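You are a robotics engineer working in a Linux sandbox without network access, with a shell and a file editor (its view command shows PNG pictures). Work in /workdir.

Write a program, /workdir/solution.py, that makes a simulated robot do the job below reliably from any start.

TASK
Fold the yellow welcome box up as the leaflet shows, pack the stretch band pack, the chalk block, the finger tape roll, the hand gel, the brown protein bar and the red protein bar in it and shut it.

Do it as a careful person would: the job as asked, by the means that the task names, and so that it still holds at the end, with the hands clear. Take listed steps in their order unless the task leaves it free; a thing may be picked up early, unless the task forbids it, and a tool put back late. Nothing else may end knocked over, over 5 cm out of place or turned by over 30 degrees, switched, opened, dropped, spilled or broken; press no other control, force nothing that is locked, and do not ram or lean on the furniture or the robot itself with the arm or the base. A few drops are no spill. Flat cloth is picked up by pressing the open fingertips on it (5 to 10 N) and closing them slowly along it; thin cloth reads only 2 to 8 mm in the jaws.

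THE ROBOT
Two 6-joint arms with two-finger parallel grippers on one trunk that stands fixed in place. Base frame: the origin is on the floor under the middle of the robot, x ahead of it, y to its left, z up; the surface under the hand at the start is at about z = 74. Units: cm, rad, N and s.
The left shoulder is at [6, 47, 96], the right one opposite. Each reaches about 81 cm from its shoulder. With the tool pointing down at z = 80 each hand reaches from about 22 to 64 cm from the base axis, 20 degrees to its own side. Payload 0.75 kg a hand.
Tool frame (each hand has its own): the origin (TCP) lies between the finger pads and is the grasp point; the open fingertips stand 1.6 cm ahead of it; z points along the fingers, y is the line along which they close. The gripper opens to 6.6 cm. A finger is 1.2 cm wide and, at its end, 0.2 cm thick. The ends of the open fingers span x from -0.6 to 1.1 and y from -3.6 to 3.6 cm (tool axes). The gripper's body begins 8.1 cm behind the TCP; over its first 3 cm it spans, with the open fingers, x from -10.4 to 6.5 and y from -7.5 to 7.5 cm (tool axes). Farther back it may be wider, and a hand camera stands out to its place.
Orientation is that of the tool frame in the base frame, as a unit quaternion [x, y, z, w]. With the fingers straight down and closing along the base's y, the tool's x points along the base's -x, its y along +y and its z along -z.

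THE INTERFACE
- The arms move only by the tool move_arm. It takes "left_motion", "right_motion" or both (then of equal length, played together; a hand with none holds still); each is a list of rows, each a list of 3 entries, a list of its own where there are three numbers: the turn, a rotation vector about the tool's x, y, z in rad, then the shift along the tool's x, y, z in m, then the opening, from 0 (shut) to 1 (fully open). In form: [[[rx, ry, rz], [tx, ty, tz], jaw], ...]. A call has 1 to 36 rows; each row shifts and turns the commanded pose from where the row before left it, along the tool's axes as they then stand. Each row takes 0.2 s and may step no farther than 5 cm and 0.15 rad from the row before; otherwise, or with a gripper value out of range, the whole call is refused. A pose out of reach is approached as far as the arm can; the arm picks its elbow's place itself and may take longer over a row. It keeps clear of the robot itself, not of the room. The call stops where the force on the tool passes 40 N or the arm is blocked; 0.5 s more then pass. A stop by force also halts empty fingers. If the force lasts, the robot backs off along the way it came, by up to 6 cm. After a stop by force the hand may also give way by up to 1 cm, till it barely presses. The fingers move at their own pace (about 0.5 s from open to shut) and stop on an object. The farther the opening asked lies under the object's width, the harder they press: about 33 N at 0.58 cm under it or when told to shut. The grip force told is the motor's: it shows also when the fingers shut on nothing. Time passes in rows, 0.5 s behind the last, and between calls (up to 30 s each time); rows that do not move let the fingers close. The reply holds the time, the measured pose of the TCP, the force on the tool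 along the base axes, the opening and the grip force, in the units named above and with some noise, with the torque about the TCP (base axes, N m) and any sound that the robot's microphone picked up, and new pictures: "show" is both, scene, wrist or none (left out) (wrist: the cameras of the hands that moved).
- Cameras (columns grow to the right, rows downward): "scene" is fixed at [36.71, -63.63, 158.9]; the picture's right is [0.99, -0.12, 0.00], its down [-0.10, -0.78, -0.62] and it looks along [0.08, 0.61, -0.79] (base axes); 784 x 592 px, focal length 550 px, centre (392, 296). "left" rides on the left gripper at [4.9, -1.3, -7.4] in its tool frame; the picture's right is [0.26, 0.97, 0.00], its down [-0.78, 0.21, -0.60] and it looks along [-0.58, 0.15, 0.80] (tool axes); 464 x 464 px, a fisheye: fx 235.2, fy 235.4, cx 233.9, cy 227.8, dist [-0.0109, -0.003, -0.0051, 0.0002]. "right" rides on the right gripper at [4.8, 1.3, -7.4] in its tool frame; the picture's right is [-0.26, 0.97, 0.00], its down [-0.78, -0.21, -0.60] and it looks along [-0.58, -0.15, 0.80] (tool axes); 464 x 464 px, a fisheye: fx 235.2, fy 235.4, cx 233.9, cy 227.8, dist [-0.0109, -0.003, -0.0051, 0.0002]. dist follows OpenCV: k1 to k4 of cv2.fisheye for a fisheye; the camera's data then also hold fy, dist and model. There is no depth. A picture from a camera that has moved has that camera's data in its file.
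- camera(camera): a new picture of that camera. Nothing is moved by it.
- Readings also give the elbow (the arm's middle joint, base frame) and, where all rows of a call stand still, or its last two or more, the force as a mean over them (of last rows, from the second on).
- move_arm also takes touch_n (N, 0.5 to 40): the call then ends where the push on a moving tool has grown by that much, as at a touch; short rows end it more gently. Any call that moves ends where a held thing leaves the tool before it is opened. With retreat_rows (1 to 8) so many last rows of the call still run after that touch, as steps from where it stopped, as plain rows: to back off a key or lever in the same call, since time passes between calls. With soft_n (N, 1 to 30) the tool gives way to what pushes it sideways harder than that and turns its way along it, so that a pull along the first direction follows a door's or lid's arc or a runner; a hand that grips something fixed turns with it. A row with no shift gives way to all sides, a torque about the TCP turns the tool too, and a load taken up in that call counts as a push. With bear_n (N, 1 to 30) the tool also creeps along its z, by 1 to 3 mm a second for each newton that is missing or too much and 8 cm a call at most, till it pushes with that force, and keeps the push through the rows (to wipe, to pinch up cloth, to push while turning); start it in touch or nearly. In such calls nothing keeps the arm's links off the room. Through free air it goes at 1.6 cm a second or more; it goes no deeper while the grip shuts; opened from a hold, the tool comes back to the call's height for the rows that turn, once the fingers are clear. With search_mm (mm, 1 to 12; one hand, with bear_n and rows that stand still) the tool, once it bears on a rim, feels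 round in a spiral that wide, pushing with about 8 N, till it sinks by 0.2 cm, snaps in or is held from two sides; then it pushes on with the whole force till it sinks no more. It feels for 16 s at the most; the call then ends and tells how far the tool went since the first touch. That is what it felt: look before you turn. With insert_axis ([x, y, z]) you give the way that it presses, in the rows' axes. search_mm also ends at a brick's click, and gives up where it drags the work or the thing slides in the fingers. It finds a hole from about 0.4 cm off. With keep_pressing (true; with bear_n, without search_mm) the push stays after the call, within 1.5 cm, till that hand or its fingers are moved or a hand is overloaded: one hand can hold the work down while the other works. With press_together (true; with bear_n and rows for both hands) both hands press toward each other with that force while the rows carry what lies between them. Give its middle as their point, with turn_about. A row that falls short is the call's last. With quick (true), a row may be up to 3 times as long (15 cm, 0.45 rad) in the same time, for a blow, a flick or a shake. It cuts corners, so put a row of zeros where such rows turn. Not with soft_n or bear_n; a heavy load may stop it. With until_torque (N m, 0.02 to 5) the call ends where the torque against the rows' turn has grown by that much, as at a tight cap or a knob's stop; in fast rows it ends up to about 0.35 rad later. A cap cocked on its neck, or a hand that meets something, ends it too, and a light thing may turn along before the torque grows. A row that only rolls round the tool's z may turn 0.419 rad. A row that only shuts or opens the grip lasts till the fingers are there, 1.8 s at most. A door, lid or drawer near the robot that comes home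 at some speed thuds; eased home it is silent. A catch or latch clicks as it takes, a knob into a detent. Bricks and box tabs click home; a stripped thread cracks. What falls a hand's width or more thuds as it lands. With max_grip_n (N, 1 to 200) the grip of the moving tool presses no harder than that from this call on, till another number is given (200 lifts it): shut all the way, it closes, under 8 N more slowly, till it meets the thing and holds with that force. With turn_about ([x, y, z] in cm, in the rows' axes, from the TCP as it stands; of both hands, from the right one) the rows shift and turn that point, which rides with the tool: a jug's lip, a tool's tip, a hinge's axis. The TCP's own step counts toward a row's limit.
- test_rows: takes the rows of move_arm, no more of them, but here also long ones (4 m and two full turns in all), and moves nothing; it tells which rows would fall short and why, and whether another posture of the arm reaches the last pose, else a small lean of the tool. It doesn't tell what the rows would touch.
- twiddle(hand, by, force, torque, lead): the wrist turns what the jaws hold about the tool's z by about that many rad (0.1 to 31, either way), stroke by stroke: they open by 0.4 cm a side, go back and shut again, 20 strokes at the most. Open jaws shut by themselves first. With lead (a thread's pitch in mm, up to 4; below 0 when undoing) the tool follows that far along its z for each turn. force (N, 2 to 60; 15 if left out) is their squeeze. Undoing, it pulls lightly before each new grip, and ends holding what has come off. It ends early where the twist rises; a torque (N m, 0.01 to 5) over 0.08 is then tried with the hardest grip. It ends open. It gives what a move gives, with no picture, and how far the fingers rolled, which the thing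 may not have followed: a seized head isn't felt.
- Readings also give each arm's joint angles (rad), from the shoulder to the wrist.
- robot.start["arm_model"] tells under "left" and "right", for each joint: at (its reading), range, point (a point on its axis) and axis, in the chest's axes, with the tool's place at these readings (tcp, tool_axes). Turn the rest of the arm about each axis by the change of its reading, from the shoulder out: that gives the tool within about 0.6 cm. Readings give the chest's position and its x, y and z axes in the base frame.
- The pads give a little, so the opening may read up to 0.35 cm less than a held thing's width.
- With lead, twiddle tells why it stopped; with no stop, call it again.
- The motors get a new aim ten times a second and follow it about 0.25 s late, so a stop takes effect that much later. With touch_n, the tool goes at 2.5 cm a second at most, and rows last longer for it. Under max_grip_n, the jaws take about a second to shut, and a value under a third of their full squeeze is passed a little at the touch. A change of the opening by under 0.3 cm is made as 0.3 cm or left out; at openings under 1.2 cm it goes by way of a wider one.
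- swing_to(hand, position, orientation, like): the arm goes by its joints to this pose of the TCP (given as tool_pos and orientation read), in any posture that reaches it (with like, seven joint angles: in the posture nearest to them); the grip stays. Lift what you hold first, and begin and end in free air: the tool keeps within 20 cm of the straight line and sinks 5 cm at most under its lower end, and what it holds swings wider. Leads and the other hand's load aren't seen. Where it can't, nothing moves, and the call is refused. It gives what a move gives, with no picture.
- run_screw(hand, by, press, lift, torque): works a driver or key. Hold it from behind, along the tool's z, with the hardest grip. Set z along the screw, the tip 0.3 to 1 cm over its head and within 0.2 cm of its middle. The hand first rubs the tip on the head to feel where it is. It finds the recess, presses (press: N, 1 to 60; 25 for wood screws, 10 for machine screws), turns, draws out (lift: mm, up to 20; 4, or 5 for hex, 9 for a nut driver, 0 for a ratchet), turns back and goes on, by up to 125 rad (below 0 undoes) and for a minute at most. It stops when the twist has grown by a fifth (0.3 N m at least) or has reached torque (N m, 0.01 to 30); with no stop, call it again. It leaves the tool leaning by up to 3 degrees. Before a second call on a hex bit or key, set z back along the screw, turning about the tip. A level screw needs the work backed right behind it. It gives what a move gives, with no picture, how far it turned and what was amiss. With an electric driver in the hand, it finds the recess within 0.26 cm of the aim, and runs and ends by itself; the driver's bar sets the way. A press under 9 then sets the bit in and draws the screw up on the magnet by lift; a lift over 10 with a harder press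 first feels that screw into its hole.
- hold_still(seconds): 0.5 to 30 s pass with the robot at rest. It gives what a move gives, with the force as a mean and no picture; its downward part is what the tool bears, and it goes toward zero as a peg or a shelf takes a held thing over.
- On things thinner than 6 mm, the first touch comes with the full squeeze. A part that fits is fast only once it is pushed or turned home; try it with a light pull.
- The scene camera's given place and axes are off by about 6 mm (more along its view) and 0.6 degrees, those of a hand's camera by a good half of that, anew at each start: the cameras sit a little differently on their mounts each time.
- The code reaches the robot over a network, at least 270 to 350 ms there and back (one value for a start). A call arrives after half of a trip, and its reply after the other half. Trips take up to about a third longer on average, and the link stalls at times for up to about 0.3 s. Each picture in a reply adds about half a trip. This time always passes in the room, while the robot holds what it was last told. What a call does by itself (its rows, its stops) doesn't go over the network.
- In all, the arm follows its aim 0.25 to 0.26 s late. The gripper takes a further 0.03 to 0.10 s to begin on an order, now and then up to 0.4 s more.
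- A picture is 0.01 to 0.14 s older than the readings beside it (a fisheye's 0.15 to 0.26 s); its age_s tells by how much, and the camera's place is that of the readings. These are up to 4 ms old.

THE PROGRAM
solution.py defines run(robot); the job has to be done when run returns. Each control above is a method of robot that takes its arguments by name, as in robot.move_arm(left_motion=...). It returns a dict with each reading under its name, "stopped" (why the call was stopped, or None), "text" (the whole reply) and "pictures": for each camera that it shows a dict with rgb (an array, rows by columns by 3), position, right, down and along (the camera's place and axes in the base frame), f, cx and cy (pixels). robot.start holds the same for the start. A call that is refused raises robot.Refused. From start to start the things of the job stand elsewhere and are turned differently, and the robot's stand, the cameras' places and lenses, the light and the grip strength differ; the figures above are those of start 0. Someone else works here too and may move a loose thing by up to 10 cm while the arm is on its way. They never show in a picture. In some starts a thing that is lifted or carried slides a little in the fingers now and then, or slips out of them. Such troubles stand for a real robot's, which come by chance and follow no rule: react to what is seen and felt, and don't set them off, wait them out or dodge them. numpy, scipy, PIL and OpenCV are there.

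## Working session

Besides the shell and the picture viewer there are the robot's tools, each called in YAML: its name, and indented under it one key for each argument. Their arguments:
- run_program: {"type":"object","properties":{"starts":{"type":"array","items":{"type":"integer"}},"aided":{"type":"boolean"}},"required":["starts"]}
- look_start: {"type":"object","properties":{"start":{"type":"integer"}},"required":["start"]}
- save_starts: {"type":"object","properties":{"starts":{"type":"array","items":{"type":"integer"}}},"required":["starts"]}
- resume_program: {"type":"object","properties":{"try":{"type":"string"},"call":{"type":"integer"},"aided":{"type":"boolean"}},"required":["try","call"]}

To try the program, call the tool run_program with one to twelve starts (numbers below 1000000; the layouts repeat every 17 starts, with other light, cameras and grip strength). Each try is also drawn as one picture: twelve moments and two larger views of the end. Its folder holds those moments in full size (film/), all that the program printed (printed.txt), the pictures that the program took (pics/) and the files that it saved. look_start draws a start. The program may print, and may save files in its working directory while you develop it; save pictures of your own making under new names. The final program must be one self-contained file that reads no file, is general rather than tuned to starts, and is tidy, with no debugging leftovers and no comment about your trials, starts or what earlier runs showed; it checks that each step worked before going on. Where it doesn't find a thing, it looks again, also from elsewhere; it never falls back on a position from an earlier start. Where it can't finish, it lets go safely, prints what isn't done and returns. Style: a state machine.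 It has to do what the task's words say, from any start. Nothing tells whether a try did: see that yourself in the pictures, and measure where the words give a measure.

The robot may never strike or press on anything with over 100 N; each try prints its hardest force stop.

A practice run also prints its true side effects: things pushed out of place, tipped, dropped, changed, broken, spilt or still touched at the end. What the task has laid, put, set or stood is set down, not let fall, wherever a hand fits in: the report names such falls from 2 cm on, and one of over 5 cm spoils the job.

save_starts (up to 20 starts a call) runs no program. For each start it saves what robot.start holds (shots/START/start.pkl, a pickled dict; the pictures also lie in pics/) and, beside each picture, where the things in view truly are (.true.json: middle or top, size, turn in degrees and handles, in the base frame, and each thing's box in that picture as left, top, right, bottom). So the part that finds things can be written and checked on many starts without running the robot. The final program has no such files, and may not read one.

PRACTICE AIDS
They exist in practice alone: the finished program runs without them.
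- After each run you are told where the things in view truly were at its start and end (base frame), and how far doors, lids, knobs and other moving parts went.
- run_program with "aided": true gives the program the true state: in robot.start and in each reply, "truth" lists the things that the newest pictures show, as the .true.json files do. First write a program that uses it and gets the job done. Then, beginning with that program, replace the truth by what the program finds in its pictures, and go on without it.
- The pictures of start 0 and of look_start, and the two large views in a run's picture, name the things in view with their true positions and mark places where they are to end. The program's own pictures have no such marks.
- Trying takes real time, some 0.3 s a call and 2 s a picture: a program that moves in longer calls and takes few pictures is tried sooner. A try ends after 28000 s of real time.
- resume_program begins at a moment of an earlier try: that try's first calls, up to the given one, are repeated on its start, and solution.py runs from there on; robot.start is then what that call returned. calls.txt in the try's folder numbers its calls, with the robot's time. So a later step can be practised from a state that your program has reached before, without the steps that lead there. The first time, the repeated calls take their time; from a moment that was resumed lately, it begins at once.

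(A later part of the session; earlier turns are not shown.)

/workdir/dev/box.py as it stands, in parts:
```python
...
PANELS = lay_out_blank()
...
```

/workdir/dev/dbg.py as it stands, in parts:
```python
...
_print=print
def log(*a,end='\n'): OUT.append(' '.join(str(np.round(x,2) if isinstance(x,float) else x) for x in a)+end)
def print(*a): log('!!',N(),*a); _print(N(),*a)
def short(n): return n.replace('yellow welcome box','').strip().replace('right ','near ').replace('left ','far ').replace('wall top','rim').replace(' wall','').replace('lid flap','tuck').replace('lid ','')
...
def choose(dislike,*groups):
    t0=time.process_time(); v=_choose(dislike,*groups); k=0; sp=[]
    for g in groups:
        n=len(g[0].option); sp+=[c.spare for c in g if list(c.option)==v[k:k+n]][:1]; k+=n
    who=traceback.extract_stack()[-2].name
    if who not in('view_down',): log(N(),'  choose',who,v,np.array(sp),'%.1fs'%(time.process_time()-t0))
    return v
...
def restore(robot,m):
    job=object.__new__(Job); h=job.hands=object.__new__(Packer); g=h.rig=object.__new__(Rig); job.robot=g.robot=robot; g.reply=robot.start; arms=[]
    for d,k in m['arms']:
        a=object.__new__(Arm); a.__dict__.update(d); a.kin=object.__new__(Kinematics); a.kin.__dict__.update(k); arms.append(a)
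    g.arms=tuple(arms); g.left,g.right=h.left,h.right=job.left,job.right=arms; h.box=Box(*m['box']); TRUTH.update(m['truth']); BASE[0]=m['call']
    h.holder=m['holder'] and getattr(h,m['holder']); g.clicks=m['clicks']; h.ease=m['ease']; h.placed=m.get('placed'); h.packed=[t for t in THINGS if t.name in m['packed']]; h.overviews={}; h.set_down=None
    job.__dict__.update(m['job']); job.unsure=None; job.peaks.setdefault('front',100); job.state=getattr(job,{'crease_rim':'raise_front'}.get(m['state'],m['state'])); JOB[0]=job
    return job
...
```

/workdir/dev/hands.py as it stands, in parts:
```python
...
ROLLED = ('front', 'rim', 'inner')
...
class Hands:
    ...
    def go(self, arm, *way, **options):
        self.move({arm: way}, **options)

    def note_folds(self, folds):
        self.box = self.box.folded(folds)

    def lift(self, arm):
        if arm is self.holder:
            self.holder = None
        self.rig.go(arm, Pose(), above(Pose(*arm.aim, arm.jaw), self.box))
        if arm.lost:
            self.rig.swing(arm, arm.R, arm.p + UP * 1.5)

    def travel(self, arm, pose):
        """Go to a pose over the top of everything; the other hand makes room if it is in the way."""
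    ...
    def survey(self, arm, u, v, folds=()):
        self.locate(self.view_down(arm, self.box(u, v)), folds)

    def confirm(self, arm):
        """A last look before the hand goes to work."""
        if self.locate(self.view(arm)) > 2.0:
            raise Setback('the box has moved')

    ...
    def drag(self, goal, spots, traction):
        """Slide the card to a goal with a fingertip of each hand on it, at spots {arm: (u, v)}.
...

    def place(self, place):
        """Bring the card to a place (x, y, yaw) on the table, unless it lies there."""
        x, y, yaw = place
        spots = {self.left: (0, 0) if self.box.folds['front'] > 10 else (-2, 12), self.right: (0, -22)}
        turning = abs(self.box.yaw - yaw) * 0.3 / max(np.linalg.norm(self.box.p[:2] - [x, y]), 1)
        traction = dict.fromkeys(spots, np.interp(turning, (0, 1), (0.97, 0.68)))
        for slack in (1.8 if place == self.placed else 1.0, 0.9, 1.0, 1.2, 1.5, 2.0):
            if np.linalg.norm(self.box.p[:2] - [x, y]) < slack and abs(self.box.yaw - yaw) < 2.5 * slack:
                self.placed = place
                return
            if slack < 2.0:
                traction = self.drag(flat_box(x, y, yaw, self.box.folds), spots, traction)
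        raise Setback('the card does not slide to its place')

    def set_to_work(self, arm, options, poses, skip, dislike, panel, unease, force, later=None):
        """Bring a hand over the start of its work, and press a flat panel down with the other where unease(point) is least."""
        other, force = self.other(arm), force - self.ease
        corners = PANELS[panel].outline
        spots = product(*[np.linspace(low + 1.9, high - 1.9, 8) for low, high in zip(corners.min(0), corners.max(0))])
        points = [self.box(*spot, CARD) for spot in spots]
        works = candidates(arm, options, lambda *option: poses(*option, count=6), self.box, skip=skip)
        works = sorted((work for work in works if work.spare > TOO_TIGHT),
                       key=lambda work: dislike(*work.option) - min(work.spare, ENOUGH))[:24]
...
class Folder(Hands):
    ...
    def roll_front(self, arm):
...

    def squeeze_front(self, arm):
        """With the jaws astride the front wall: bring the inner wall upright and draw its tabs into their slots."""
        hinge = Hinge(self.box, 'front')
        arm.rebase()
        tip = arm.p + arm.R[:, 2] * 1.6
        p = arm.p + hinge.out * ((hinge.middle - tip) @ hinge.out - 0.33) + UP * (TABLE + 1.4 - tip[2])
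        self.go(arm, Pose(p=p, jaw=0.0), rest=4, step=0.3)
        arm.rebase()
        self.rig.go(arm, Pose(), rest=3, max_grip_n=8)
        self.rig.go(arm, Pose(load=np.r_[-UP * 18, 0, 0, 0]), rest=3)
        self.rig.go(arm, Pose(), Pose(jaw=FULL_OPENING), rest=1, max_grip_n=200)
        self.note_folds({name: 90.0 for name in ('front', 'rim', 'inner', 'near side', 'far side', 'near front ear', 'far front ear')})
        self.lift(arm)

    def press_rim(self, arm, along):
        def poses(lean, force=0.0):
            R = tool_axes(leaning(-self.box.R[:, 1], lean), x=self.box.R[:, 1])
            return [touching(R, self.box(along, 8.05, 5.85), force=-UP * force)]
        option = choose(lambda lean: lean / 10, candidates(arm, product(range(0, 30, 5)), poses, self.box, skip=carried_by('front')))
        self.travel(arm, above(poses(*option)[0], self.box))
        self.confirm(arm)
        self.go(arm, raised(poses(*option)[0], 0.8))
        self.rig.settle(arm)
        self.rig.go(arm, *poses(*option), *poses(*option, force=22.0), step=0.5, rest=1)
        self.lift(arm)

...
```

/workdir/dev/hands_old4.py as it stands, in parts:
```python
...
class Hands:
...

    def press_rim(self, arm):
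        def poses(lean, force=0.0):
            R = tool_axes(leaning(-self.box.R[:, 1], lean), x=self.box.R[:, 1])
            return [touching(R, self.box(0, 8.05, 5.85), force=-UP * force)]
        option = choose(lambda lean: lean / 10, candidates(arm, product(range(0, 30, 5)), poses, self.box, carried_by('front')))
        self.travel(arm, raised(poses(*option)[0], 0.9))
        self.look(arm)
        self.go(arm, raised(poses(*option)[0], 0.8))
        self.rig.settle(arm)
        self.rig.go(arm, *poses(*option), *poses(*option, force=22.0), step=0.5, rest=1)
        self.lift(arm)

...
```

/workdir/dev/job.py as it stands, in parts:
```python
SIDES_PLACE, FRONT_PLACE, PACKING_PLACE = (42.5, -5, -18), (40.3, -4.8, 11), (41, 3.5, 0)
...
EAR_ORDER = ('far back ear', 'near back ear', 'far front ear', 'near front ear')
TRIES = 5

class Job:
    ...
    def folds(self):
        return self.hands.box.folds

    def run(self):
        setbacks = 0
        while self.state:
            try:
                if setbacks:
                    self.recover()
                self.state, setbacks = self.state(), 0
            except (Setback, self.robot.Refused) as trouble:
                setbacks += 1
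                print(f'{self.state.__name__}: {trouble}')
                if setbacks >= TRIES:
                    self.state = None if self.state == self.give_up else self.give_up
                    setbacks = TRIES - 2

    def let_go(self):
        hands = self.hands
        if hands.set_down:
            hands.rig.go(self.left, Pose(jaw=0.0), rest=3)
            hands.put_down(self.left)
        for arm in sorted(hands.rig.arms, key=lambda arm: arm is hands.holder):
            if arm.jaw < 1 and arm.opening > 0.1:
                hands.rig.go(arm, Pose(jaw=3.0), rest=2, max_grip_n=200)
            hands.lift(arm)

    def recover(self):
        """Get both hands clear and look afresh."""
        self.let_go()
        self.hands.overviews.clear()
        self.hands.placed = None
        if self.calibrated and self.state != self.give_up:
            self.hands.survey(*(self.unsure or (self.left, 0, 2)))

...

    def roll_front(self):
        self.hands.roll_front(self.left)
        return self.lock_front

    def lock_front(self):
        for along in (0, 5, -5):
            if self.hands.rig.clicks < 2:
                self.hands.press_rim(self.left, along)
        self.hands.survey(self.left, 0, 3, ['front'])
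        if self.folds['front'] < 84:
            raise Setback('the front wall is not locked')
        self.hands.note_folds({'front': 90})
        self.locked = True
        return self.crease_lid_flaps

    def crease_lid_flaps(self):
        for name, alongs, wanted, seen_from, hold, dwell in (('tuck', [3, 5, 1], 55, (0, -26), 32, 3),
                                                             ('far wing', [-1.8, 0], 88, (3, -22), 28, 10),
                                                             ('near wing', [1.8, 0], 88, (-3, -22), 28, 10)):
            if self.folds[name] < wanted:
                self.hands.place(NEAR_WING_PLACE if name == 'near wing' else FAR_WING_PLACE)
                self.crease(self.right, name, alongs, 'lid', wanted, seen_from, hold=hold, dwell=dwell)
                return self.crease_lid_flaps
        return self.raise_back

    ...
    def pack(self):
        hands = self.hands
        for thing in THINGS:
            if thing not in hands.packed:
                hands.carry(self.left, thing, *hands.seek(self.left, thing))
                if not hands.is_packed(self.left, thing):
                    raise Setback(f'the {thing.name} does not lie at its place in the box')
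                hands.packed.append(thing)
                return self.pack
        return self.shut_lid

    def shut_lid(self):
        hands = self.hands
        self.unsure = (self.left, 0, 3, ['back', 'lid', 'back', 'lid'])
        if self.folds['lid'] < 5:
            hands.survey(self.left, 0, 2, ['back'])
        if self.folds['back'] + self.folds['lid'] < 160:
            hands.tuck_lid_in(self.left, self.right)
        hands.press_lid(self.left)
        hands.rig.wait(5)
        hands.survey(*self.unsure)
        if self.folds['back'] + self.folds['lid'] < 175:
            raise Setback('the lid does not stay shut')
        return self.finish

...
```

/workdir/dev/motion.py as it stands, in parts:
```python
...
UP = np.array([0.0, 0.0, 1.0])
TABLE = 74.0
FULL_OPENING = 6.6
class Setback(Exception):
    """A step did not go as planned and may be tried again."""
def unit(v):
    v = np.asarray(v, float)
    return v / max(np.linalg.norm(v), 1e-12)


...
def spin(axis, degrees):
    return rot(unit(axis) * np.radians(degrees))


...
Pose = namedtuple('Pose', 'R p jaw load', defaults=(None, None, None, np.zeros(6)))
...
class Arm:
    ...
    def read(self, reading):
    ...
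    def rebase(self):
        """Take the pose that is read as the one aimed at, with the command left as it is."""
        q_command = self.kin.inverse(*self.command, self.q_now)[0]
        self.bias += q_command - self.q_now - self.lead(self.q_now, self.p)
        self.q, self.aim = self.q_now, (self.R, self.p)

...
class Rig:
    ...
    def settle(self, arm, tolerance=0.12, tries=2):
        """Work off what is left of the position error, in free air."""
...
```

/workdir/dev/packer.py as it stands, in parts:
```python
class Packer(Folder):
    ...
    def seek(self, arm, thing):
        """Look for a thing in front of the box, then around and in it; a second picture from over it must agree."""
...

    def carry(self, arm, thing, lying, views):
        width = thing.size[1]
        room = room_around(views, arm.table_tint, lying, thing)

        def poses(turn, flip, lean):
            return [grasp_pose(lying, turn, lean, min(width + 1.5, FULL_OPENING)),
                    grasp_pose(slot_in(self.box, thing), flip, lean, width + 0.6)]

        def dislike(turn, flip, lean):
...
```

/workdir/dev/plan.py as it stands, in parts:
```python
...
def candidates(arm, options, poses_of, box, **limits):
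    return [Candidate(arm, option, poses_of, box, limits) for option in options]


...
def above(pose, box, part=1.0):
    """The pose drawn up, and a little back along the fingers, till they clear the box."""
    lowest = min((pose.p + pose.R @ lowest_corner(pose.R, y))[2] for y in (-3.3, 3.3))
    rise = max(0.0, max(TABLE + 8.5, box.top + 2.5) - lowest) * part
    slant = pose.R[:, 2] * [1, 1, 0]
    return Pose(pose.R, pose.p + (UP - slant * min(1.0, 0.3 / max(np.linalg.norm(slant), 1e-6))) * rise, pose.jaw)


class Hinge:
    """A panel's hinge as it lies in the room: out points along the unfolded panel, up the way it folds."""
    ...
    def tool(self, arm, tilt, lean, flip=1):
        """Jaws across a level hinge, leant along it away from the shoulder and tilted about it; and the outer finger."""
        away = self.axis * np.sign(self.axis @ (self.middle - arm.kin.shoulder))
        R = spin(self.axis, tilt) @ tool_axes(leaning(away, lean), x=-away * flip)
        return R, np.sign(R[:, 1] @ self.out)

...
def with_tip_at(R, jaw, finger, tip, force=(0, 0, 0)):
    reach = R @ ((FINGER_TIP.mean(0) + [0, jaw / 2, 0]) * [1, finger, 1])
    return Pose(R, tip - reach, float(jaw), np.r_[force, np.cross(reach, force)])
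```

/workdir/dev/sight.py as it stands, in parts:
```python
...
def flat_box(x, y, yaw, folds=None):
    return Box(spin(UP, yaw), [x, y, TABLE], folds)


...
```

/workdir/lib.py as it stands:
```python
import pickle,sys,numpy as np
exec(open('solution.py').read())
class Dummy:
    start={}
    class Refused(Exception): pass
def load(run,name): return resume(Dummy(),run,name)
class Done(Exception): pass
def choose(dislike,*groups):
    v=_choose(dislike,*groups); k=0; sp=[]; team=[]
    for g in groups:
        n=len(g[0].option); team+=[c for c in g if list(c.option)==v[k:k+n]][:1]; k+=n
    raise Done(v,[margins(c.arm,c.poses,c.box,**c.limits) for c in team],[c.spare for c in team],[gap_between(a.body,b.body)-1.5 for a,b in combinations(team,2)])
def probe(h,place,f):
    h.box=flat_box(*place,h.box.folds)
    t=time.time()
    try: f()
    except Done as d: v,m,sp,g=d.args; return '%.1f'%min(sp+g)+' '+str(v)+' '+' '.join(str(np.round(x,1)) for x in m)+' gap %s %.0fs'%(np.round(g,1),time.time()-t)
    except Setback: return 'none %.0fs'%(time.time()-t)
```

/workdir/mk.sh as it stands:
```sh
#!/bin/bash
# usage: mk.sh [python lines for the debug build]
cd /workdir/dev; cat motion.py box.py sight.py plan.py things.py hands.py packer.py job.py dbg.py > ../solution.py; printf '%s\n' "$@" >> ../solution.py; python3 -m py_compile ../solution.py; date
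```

```bash
cd /workdir && cat > t11.py <<'EOF'
exec(open('lib.py').read())
import re
for run in sys.argv[1:]:
    L=pickle.load(open('runs/%s/log.pkl'%run,'rb'))[1:]; txt=open('runs/%s/dbg.txt'%run).read()
    a=int(re.search(r'#(\d+) squeeze_front',txt).group(1)); _print(run)
    for r in L:
        if a-1<=r['n']<a+16:
            t={short(t['name']):t.get('now') for t in r.get('truth',[])}
            if all(t.get(k) is not None for k in('front','rim','inner')):
                f,ri,i=[t[k] for k in('front','rim','inner')]; A=np.radians(np.cumsum([f,ri,i]))
                _print(' ',r['n'],f,ri,i,'tab in %.2f z %.2f'%(-(np.cos(A)@[5.5,.66,5.64]),np.sin(A)@[5.5,.66,5.64]+.15),'op',r['left_opening'],r['left_gripper_force'],r.get('heard'))
EOF
python3 t11.py 070_start106 071_start106 064_start107 064_start109 059_start0 059_start18 059_start24
```

```text
070_start106
  203 88.9 97.5 58.9 tab in 2.91 z 0.45 op 2.75 1.7 None
  204 89.2 73.8 98.0 tab in 1.44 z 0.27 op 1.41 30.5 None
  205 90.0 71.0 109.1 tab in 0.61 z 0.22 op 0.82 30.2 None
  206 89.8 69.7 108.8 tab in 0.77 z 0.24 op 6.54 0.1 None
  207 89.8 69.7 108.8 tab in 0.77 z 0.24 op 6.54 0.0 None
  208 89.8 69.7 108.8 tab in 0.77 z 0.24 op 0.0 23.5 None
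  209 89.8 69.7 108.8 tab in 0.77 z 0.24 op 0.0 23.8 None
  210 89.8 69.7 108.8 tab in 0.77 z 0.24 op 0.0 23.0 None
  211 89.8 69.7 108.8 tab in 0.77 z 0.24 op 0.0 23.1 None
  212 89.8 70.0 108.4 tab in 0.78 z 0.24 op 0.0 23.5 None
  213 89.8 69.7 108.6 tab in 0.79 z 0.24 op 0.0 23.1 None
  214 89.8 69.7 108.6 tab in 0.79 z 0.24 op 0.0 24.0 None
  215 89.8 69.7 108.6 tab in 0.79 z 0.24 op 0.0 23.5 None
  216 89.8 69.7 108.6 tab in 0.79 z 0.24 op 0.0 23.8 None
  217 89.8 69.7 108.6 tab in 0.79 z 0.24 op 0.0 23.2 None
  218 89.8 69.7 108.6 tab in 0.79 z 0.24 op 0.0 23.4 None
  219 89.8 70.1 108.2 tab in 0.79 z 0.24 op 0.0 23.5 None
071_start106
  203 88.8 97.2 59.5 tab in 2.88 z 0.45 op 2.74 1.8 None
  204 89.5 71.0 103.2 tab in 1.19 z 0.26 op 1.25 20.1 None
  205 89.8 69.7 108.3 tab in 0.82 z 0.25 op 1.01 9.4 None
  206 89.8 69.7 108.5 tab in 0.80 z 0.24 op 1.01 8.9 None
  207 89.7 75.9 103.1 tab in 0.74 z 0.18 op 6.54 0.1 None
  208 89.7 76.0 103.1 tab in 0.73 z 0.17 op 6.54 0.1 None
  209 89.7 76.0 103.1 tab in 0.73 z 0.17 op 0.0 23.4 None
  210 89.7 76.0 103.1 tab in 0.73 z 0.17 op 0.0 23.5 None
  211 89.7 76.0 103.1 tab in 0.73 z 0.17 op 0.0 23.7 None
  212 89.7 76.0 103.1 tab in 0.73 z 0.17 op 0.0 23.4 None
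  213 89.7 76.0 103.1 tab in 0.73 z 0.17 op 0.0 23.3 None
  214 89.7 88.5 90.8 tab in 0.73 z 0.03 op 0.0 23.1 click, click
  215 89.5 89.2 90.1 tab in 0.73 z 0.03 op 0.0 23.7 None
  216 89.5 89.2 90.1 tab in 0.73 z 0.03 op 0.0 22.9 None
  217 89.5 89.2 90.1 tab in 0.73 z 0.03 op 6.58 0.0 None
  218 89.5 89.2 90.1 tab in 0.73 z 0.03 op 6.58 0.0 None
064_start107
  193 90.3 97.8 58.9 tab in 2.89 z 0.37 op 2.75 1.9 None
  194 89.9 72.3 107.9 tab in 0.61 z 0.21 op 0.84 25.4 None
  195 89.8 74.2 106.0 tab in 0.62 z 0.19 op 0.84 25.7 None
  196 89.6 76.7 102.3 tab in 0.74 z 0.17 op 6.57 0.0 None
  197 89.6 76.7 102.3 tab in 0.74 z 0.17 op 6.57 0.0 None
  198 89.6 76.7 102.3 tab in 0.74 z 0.17 op 0.0 26.0 None
  199 89.6 76.7 102.3 tab in 0.74 z 0.17 op 0.0 26.0 None
  200 89.6 76.7 102.3 tab in 0.74 z 0.17 op 0.0 25.9 None
  201 89.6 76.7 102.3 tab in 0.74 z 0.17 op 0.0 25.8 None
  202 89.6 76.7 102.3 tab in 0.74 z 0.17 op 0.0 26.2 None
  203 89.7 89.5 89.8 tab in 0.73 z 0.02 op 0.0 26.1 click, click
  204 89.5 89.9 89.3 tab in 0.74 z 0.02 op 0.0 25.5 None
  205 89.5 89.9 89.3 tab in 0.74 z 0.02 op 6.59 0.1 None
  206 89.5 89.9 89.3 tab in 0.74 z 0.02 op 6.59 0.1 None
  207 89.5 89.9 89.3 tab in 0.74 z 0.02 op 0.0 23.7 None
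  208 89.5 89.9 89.3 tab in 0.74 z 0.02 op 0.0 23.1 None
  209 89.5 89.9 89.3 tab in 0.74 z 0.02 op 0.0 23.9 None
064_start109
  193 90.4 97.6 57.9 tab in 2.99 z 0.41 op 2.92 1.4 None
  194 89.5 70.4 104.5 tab in 1.12 z 0.26 op 1.23 19.0 None
  195 90.0 74.3 106.0 tab in 0.61 z 0.19 op 0.82 28.8 None
  196 89.6 77.8 101.3 tab in 0.73 z 0.16 op 6.55 0.0 None
  197 89.6 77.9 101.2 tab in 0.73 z 0.15 op 6.55 0.0 None
  198 89.6 77.9 101.2 tab in 0.73 z 0.15 op 0.0 22.7 None
  199 89.6 77.9 101.2 tab in 0.73 z 0.15 op 0.0 22.7 None
  200 89.6 77.9 101.2 tab in 0.73 z 0.15 op 0.0 23.1 None
  201 89.5 90.6 88.7 tab in 0.73 z 0.01 op 0.0 22.5 click, click
  202 89.5 90.6 88.6 tab in 0.74 z 0.01 op 0.0 22.8 None
  203 89.5 90.6 88.6 tab in 0.74 z 0.01 op 0.0 23.5 None
  204 89.5 90.6 88.6 tab in 0.74 z 0.01 op 6.6 0.1 None
  205 89.5 90.6 88.6 tab in 0.74 z 0.01 op 6.6 0.1 None
  206 89.5 90.6 88.6 tab in 0.74 z 0.01 op 0.0 21.7 None
  207 89.5 90.6 88.6 tab in 0.74 z 0.01 op 0.0 21.9 None
  208 89.5 90.6 88.6 tab in 0.74 z 0.01 op 0.0 21.4 None
  209 89.5 90.6 88.6 tab in 0.74 z 0.01 op 0.0 22.3 None
059_start0
  183 90.2 97.6 57.9 tab in 2.99 z 0.42 op 2.89 1.1 None
  184 89.4 71.4 102.4 tab in 1.23 z 0.27 op 1.27 26.0 None
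  185 89.7 77.3 103.1 tab in 0.60 z 0.16 op 0.84 25.7 None
  186 89.6 78.9 100.2 tab in 0.74 z 0.14 op 6.56 0.1 None
  187 89.6 79.0 100.2 tab in 0.73 z 0.14 op 6.56 0.0 None
  188 89.6 79.0 100.2 tab in 0.73 z 0.14 op 0.0 26.3 None
  189 89.6 79.0 100.2 tab in 0.73 z 0.14 op 0.0 25.8 None
  190 89.6 79.0 100.2 tab in 0.73 z 0.14 op 0.0 26.1 None
  191 89.6 79.0 100.2 tab in 0.73 z 0.14 op 0.0 25.2 None
  192 89.6 79.0 100.2 tab in 0.73 z 0.14 op 0.0 25.6 None
  193 89.5 90.0 89.2 tab in 0.74 z 0.02 op 0.0 25.4 click, click
  194 89.5 90.4 88.9 tab in 0.73 z 0.01 op 0.0 25.4 None
  195 89.5 90.4 88.9 tab in 0.73 z 0.01 op 0.0 25.5 None
  196 89.5 90.4 88.9 tab in 0.73 z 0.01 op 6.58 0.1 None
  197 89.5 90.4 88.9 tab in 0.73 z 0.01 op 6.58 0.1 None
  198 89.5 90.4 88.9 tab in 0.73 z 0.01 op 0.0 25.8 None
  199 89.5 90.4 88.9 tab in 0.73 z 0.01 op 0.0 25.7 None
059_start18
  241 90.5 98.0 58.9 tab in 2.87 z 0.35 op 2.76 2.1 None
  242 89.9 71.8 108.4 tab in 0.61 z 0.22 op 0.84 24.2 None
  243 89.8 74.9 105.3 tab in 0.62 z 0.18 op 0.84 23.9 None
  244 89.6 77.4 101.7 tab in 0.73 z 0.16 op 6.56 0.1 None
  245 89.6 77.4 101.6 tab in 0.74 z 0.16 op 6.56 0.2 None
  246 89.6 77.4 101.6 tab in 0.74 z 0.16 op 0.0 25.4 None
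  247 89.6 77.4 101.6 tab in 0.74 z 0.16 op 0.0 25.3 None
  248 89.6 77.4 101.6 tab in 0.74 z 0.16 op 0.0 25.5 None
  249 89.6 77.4 101.6 tab in 0.74 z 0.16 op 0.0 25.9 None
  250 89.5 89.9 89.3 tab in 0.74 z 0.02 op 0.0 25.5 click, click
  251 89.5 90.0 89.3 tab in 0.73 z 0.02 op 0.0 25.6 None
  252 89.5 90.0 89.3 tab in 0.73 z 0.02 op 6.6 0.0 None
  253 89.5 90.0 89.3 tab in 0.73 z 0.02 op 6.6 0.1 None
  254 89.5 90.0 89.3 tab in 0.73 z 0.02 op 0.0 25.9 None
  255 89.5 90.0 89.3 tab in 0.73 z 0.02 op 0.0 26.0 None
  256 89.5 90.0 89.3 tab in 0.73 z 0.02 op 0.0 26.2 None
  257 89.5 90.0 89.3 tab in 0.73 z 0.02 op 0.0 25.6 None
059_start24
  200 88.8 90.6 67.1 tab in 2.79 z 0.48 op 2.96 1.5 None
  201 89.9 70.9 109.2 tab in 0.61 z 0.23 op 0.86 22.6 None
  202 90.0 74.0 106.2 tab in 0.61 z 0.19 op 0.86 22.7 None
  203 89.7 73.3 105.7 tab in 0.73 z 0.20 op 6.59 0.0 None
  204 89.7 73.3 105.7 tab in 0.73 z 0.20 op 6.59 0.0 None
  205 89.7 73.3 105.7 tab in 0.73 z 0.20 op 0.0 18.3 None
  206 89.7 73.3 105.7 tab in 0.73 z 0.20 op 0.0 18.1 None
  207 89.7 73.3 105.7 tab in 0.73 z 0.20 op 0.0 18.5 None
  208 89.7 73.3 105.7 tab in 0.73 z 0.20 op 0.0 18.1 None
  209 89.7 73.3 105.7 tab in 0.73 z 0.20 op 0.0 18.7 None
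  210 89.6 85.1 94.1 tab in 0.74 z 0.07 op 0.0 18.4 click, click
  211 89.5 86.4 92.8 tab in 0.74 z 0.06 op 0.0 18.3 None
  212 89.5 86.4 92.8 tab in 0.74 z 0.06 op 6.59 0.0 None
  213 89.5 86.4 92.8 tab in 0.74 z 0.06 op 6.59 0.1 None
  214 89.5 86.4 92.8 tab in 0.74 z 0.06 op 0.0 19.2 None
  215 89.5 86.4 92.8 tab in 0.74 z 0.06 op 0.0 18.6 None
  216 89.5 86.4 92.8 tab in 0.74 z 0.06 op 0.0 18.8 None
```

```bash
cd /workdir && python3 - <<'EOF'
s=open('dev/hands.py').read()
old=s[s.index("    def squeeze_front("):s.index("    def press_rim(")]
new='''    def squeeze_front(self, arm):
        """With the jaws astride the front wall: bring the inner wall upright, then ease the grip so that its tabs sink."""
        hinge = Hinge(self.box, 'front')
        arm.rebase()
        tip = arm.p + arm.R[:, 2] * 1.6
        p = arm.p + hinge.out * ((hinge.middle - tip) @ hinge.out - 0.33) + UP * (TABLE + 1.4 - tip[2])
        self.go(arm, Pose(p=p, jaw=0.0), rest=4, step=0.3)
        arm.rebase()
        self.rig.go(arm, Pose(load=np.r_[-UP * 20, 0, 0, 0]), rest=5)
        held = arm.opening > 0.55
        self.rig.go(arm, Pose(load=np.r_[-UP * 16, 0, 0, 0]), rest=6, max_grip_n=9)
        self.rig.go(arm, Pose(), Pose(jaw=FULL_OPENING), rest=1, max_grip_n=200)
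        self.note_folds(dict.fromkeys(ROLLED + ('near side', 'far side', 'near front ear', 'far front ear'), 90.0) if held else {})
        self.lift(arm)
        if not held:
            raise Setback('the front wall is not rolled over')

'''
s=s.replace(old,new)
old=s[s.index("    def place(self, place):"):s.index("    def set_to_work(")]
new='''    def straddle_front(self, arm, height, goal):
        """Lower the open jaws astride the rolled front wall; gives the like pose for the box at a goal."""
        def poses(lean):
            return [with_tip_at(Hinge(box, 'front').tool(arm, 0, lean)[0], 3.4, 0, box(0, 8.3, height)) for box in (self.box, goal)]
        option = choose(lambda lean: lean / 20, candidates(arm, product(range(0, 36, 5)), poses, self.box, skip=PANELS))
        self.travel(arm, above(poses(*option)[0], self.box))
        self.confirm(arm)
        self.go(arm, above(poses(*option)[0], self.box))
        self.rig.settle(arm)
        self.go(arm, poses(*option)[0], step=1.5)
        return poses(*option)[1]

    def haul(self, arm, goal):
        """Slide the box to a goal by its front wall."""
        end = self.straddle_front(arm, 3.8, goal)
        self.go(arm, Pose(jaw=0.0), rest=3, max_grip_n=20)
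        if arm.opening < 0.55:
            raise Setback('the jaws miss the front wall')
        self.go(arm, end._replace(jaw=0.0), step=1.2, turn=0.05, rest=1)
        self.box = goal
        self.go(arm, Pose(jaw=3.4), rest=2, max_grip_n=200)
        self.lift(arm)
        self.survey(arm, 0, 2)

    def place(self, place):
        """Bring the card to a place (x, y, yaw) on the table, unless it lies there."""
        x, y, yaw = place
        spots = {self.left: (0, 0) if self.box.folds['front'] > 10 else (-2, 12), self.right: (0, -22)}
        turning = abs(self.box.yaw - yaw) * 0.3 / max(np.linalg.norm(self.box.p[:2] - [x, y]), 1)
        traction = dict.fromkeys(spots, np.interp(turning, (0, 1), (0.97, 0.68)))
        for slack in (1.8 if place == self.placed else 1.0, 0.9, 1.0, 1.2, 1.5, 2.0):
            if np.linalg.norm(self.box.p[:2] - [x, y]) < slack and abs(self.box.yaw - yaw) < 2.5 * slack:
                self.placed = place
                return
            if slack < 2.0 and self.box.folds['inner'] > 80:
                self.haul(self.left, flat_box(x, y, yaw, self.box.folds))
            elif slack < 2.0:
                traction = self.drag(flat_box(x, y, yaw, self.box.folds), spots, traction)
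        raise Setback('the card does not slide to its place')

'''
s=s.replace(old,new)
open('dev/hands.py','w').write(s)

s=open('dev/packer.py').read()
s=s.replace('''    def carry(self, arm, thing, lying, views):''','''    def room_beside(self, box, lying, thing):
        """How wide the gap is between a box and a thing outside it, and the way from the thing to the box."""
        middle = (lying.p - box.p) @ box.R
        way = box.R @ np.r_[middle[:2].clip([-10.8, -8.8], [10.8, 8.8]) - middle[:2], 0]
        half = np.abs(unit(way) @ spin(UP, lying.heading))[:2] @ thing.size[:2] / 2
        return np.linalg.norm(way) - half, unit(way)

    def make_room(self, arm, thing, lying, place):
        """Slide the box away from a thing that lies too close to it, or back if it is far from its place."""
        astray = np.linalg.norm(self.box.p[:2] - place[:2]) > 6.5 or abs(self.box.yaw - place[2]) > 12
        goal = flat_box(*place, self.box.folds) if astray else self.box
        gap, way = self.room_beside(goal, lying, thing)
        if lying.p[2] == TABLE and gap < 4.2:
            goal = flat_box(*(goal.p + way * (5.2 - gap))[:2], goal.yaw, goal.folds)
        if goal is self.box:
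            return False
        self.haul(arm, goal)
        self.overviews.clear()
        return True

    def carry(self, arm, thing, lying, views):''')
open('dev/packer.py','w').write(s)

s=open('dev/job.py').read()
old=s[s.index("    def run(self):"):s.index("    def let_go(")]
new='''    def run(self):
        in_a_row = in_all = 0
        while self.state:
            try:
                if in_a_row:
                    self.recover()
                self.state, in_a_row = self.state(), 0
            except (Setback, self.robot.Refused) as trouble:
                in_a_row, in_all = in_a_row + 1, in_all + 1
                print(f'{self.state.__name__}: {trouble}')
                if in_a_row >= TRIES or in_all == SETBACKS:
                    self.state = None if self.state == self.give_up else self.give_up
                    in_a_row = TRIES - 2

'''
s=s.replace(old,new).replace("TRIES = 5","TRIES, SETBACKS = 5, 25")
old=s[s.index("    def roll_front(self):"):s.index("    def crease_lid_flaps(")]
new='''    def roll_front(self):
        if self.folds['front'] < 25:
            return self.raise_front
        self.unsure = (self.left, 0, 8, ['front'])
        self.hands.roll_front(self.left)
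        return self.lock_front

    def lock_front(self):
        """Press the tabs home; if they do not click, draw the inner wall over its slots again first."""
        hands = self.hands
        for again in (False, True):
            if hands.rig.clicks < 2:
                if again:
                    hands.straddle_front(self.left, 1.4, hands.box)
                    hands.squeeze_front(self.left)
                hands.press_rim(self.left)
        hands.survey(*self.unsure)
        if self.folds['front'] < 84 or hands.rig.clicks < 2:
            raise Setback('the front wall is not locked')
        hands.note_folds({'front': 90})
        self.locked, self.unsure = True, None
        return self.crease_lid_flaps

'''
s=s.replace(old,new)
s=s.replace("""                hands.carry(self.left, thing, *hands.seek(self.left, thing))
""","""                lying, views = hands.seek(self.left, thing)
                if hands.make_room(self.left, thing, lying, PACKING_PLACE):
                    lying, views = hands.seek(self.left, thing)
                hands.carry(self.left, thing, lying, views)
""")
s=s.replace("""        if self.folds['back'] + self.folds['lid'] < 160:
""","""        if self.folds['back'] + self.folds['lid'] < 160:
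            hands.place(PACKING_PLACE)
""")
open('dev/job.py','w').write(s)
s=open('dev/hands.py').read()
s=s.replace("def press_rim(self, arm, along):","def press_rim(self, arm):").replace("self.box(along, 8.05, 5.85)","self.box(0, 8.05, 5.85)")
open('dev/hands.py','w').write(s)
s=open('dev/dbg.py').read()
s=s.replace("job.unsure=None;","job.unsure=(h.left,0,8,['front']) if m['state']=='lock_front' else None;")
open('dev/dbg.py','w').write(s)
EOF
./mk.sh
```

```text
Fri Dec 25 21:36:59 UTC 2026
```

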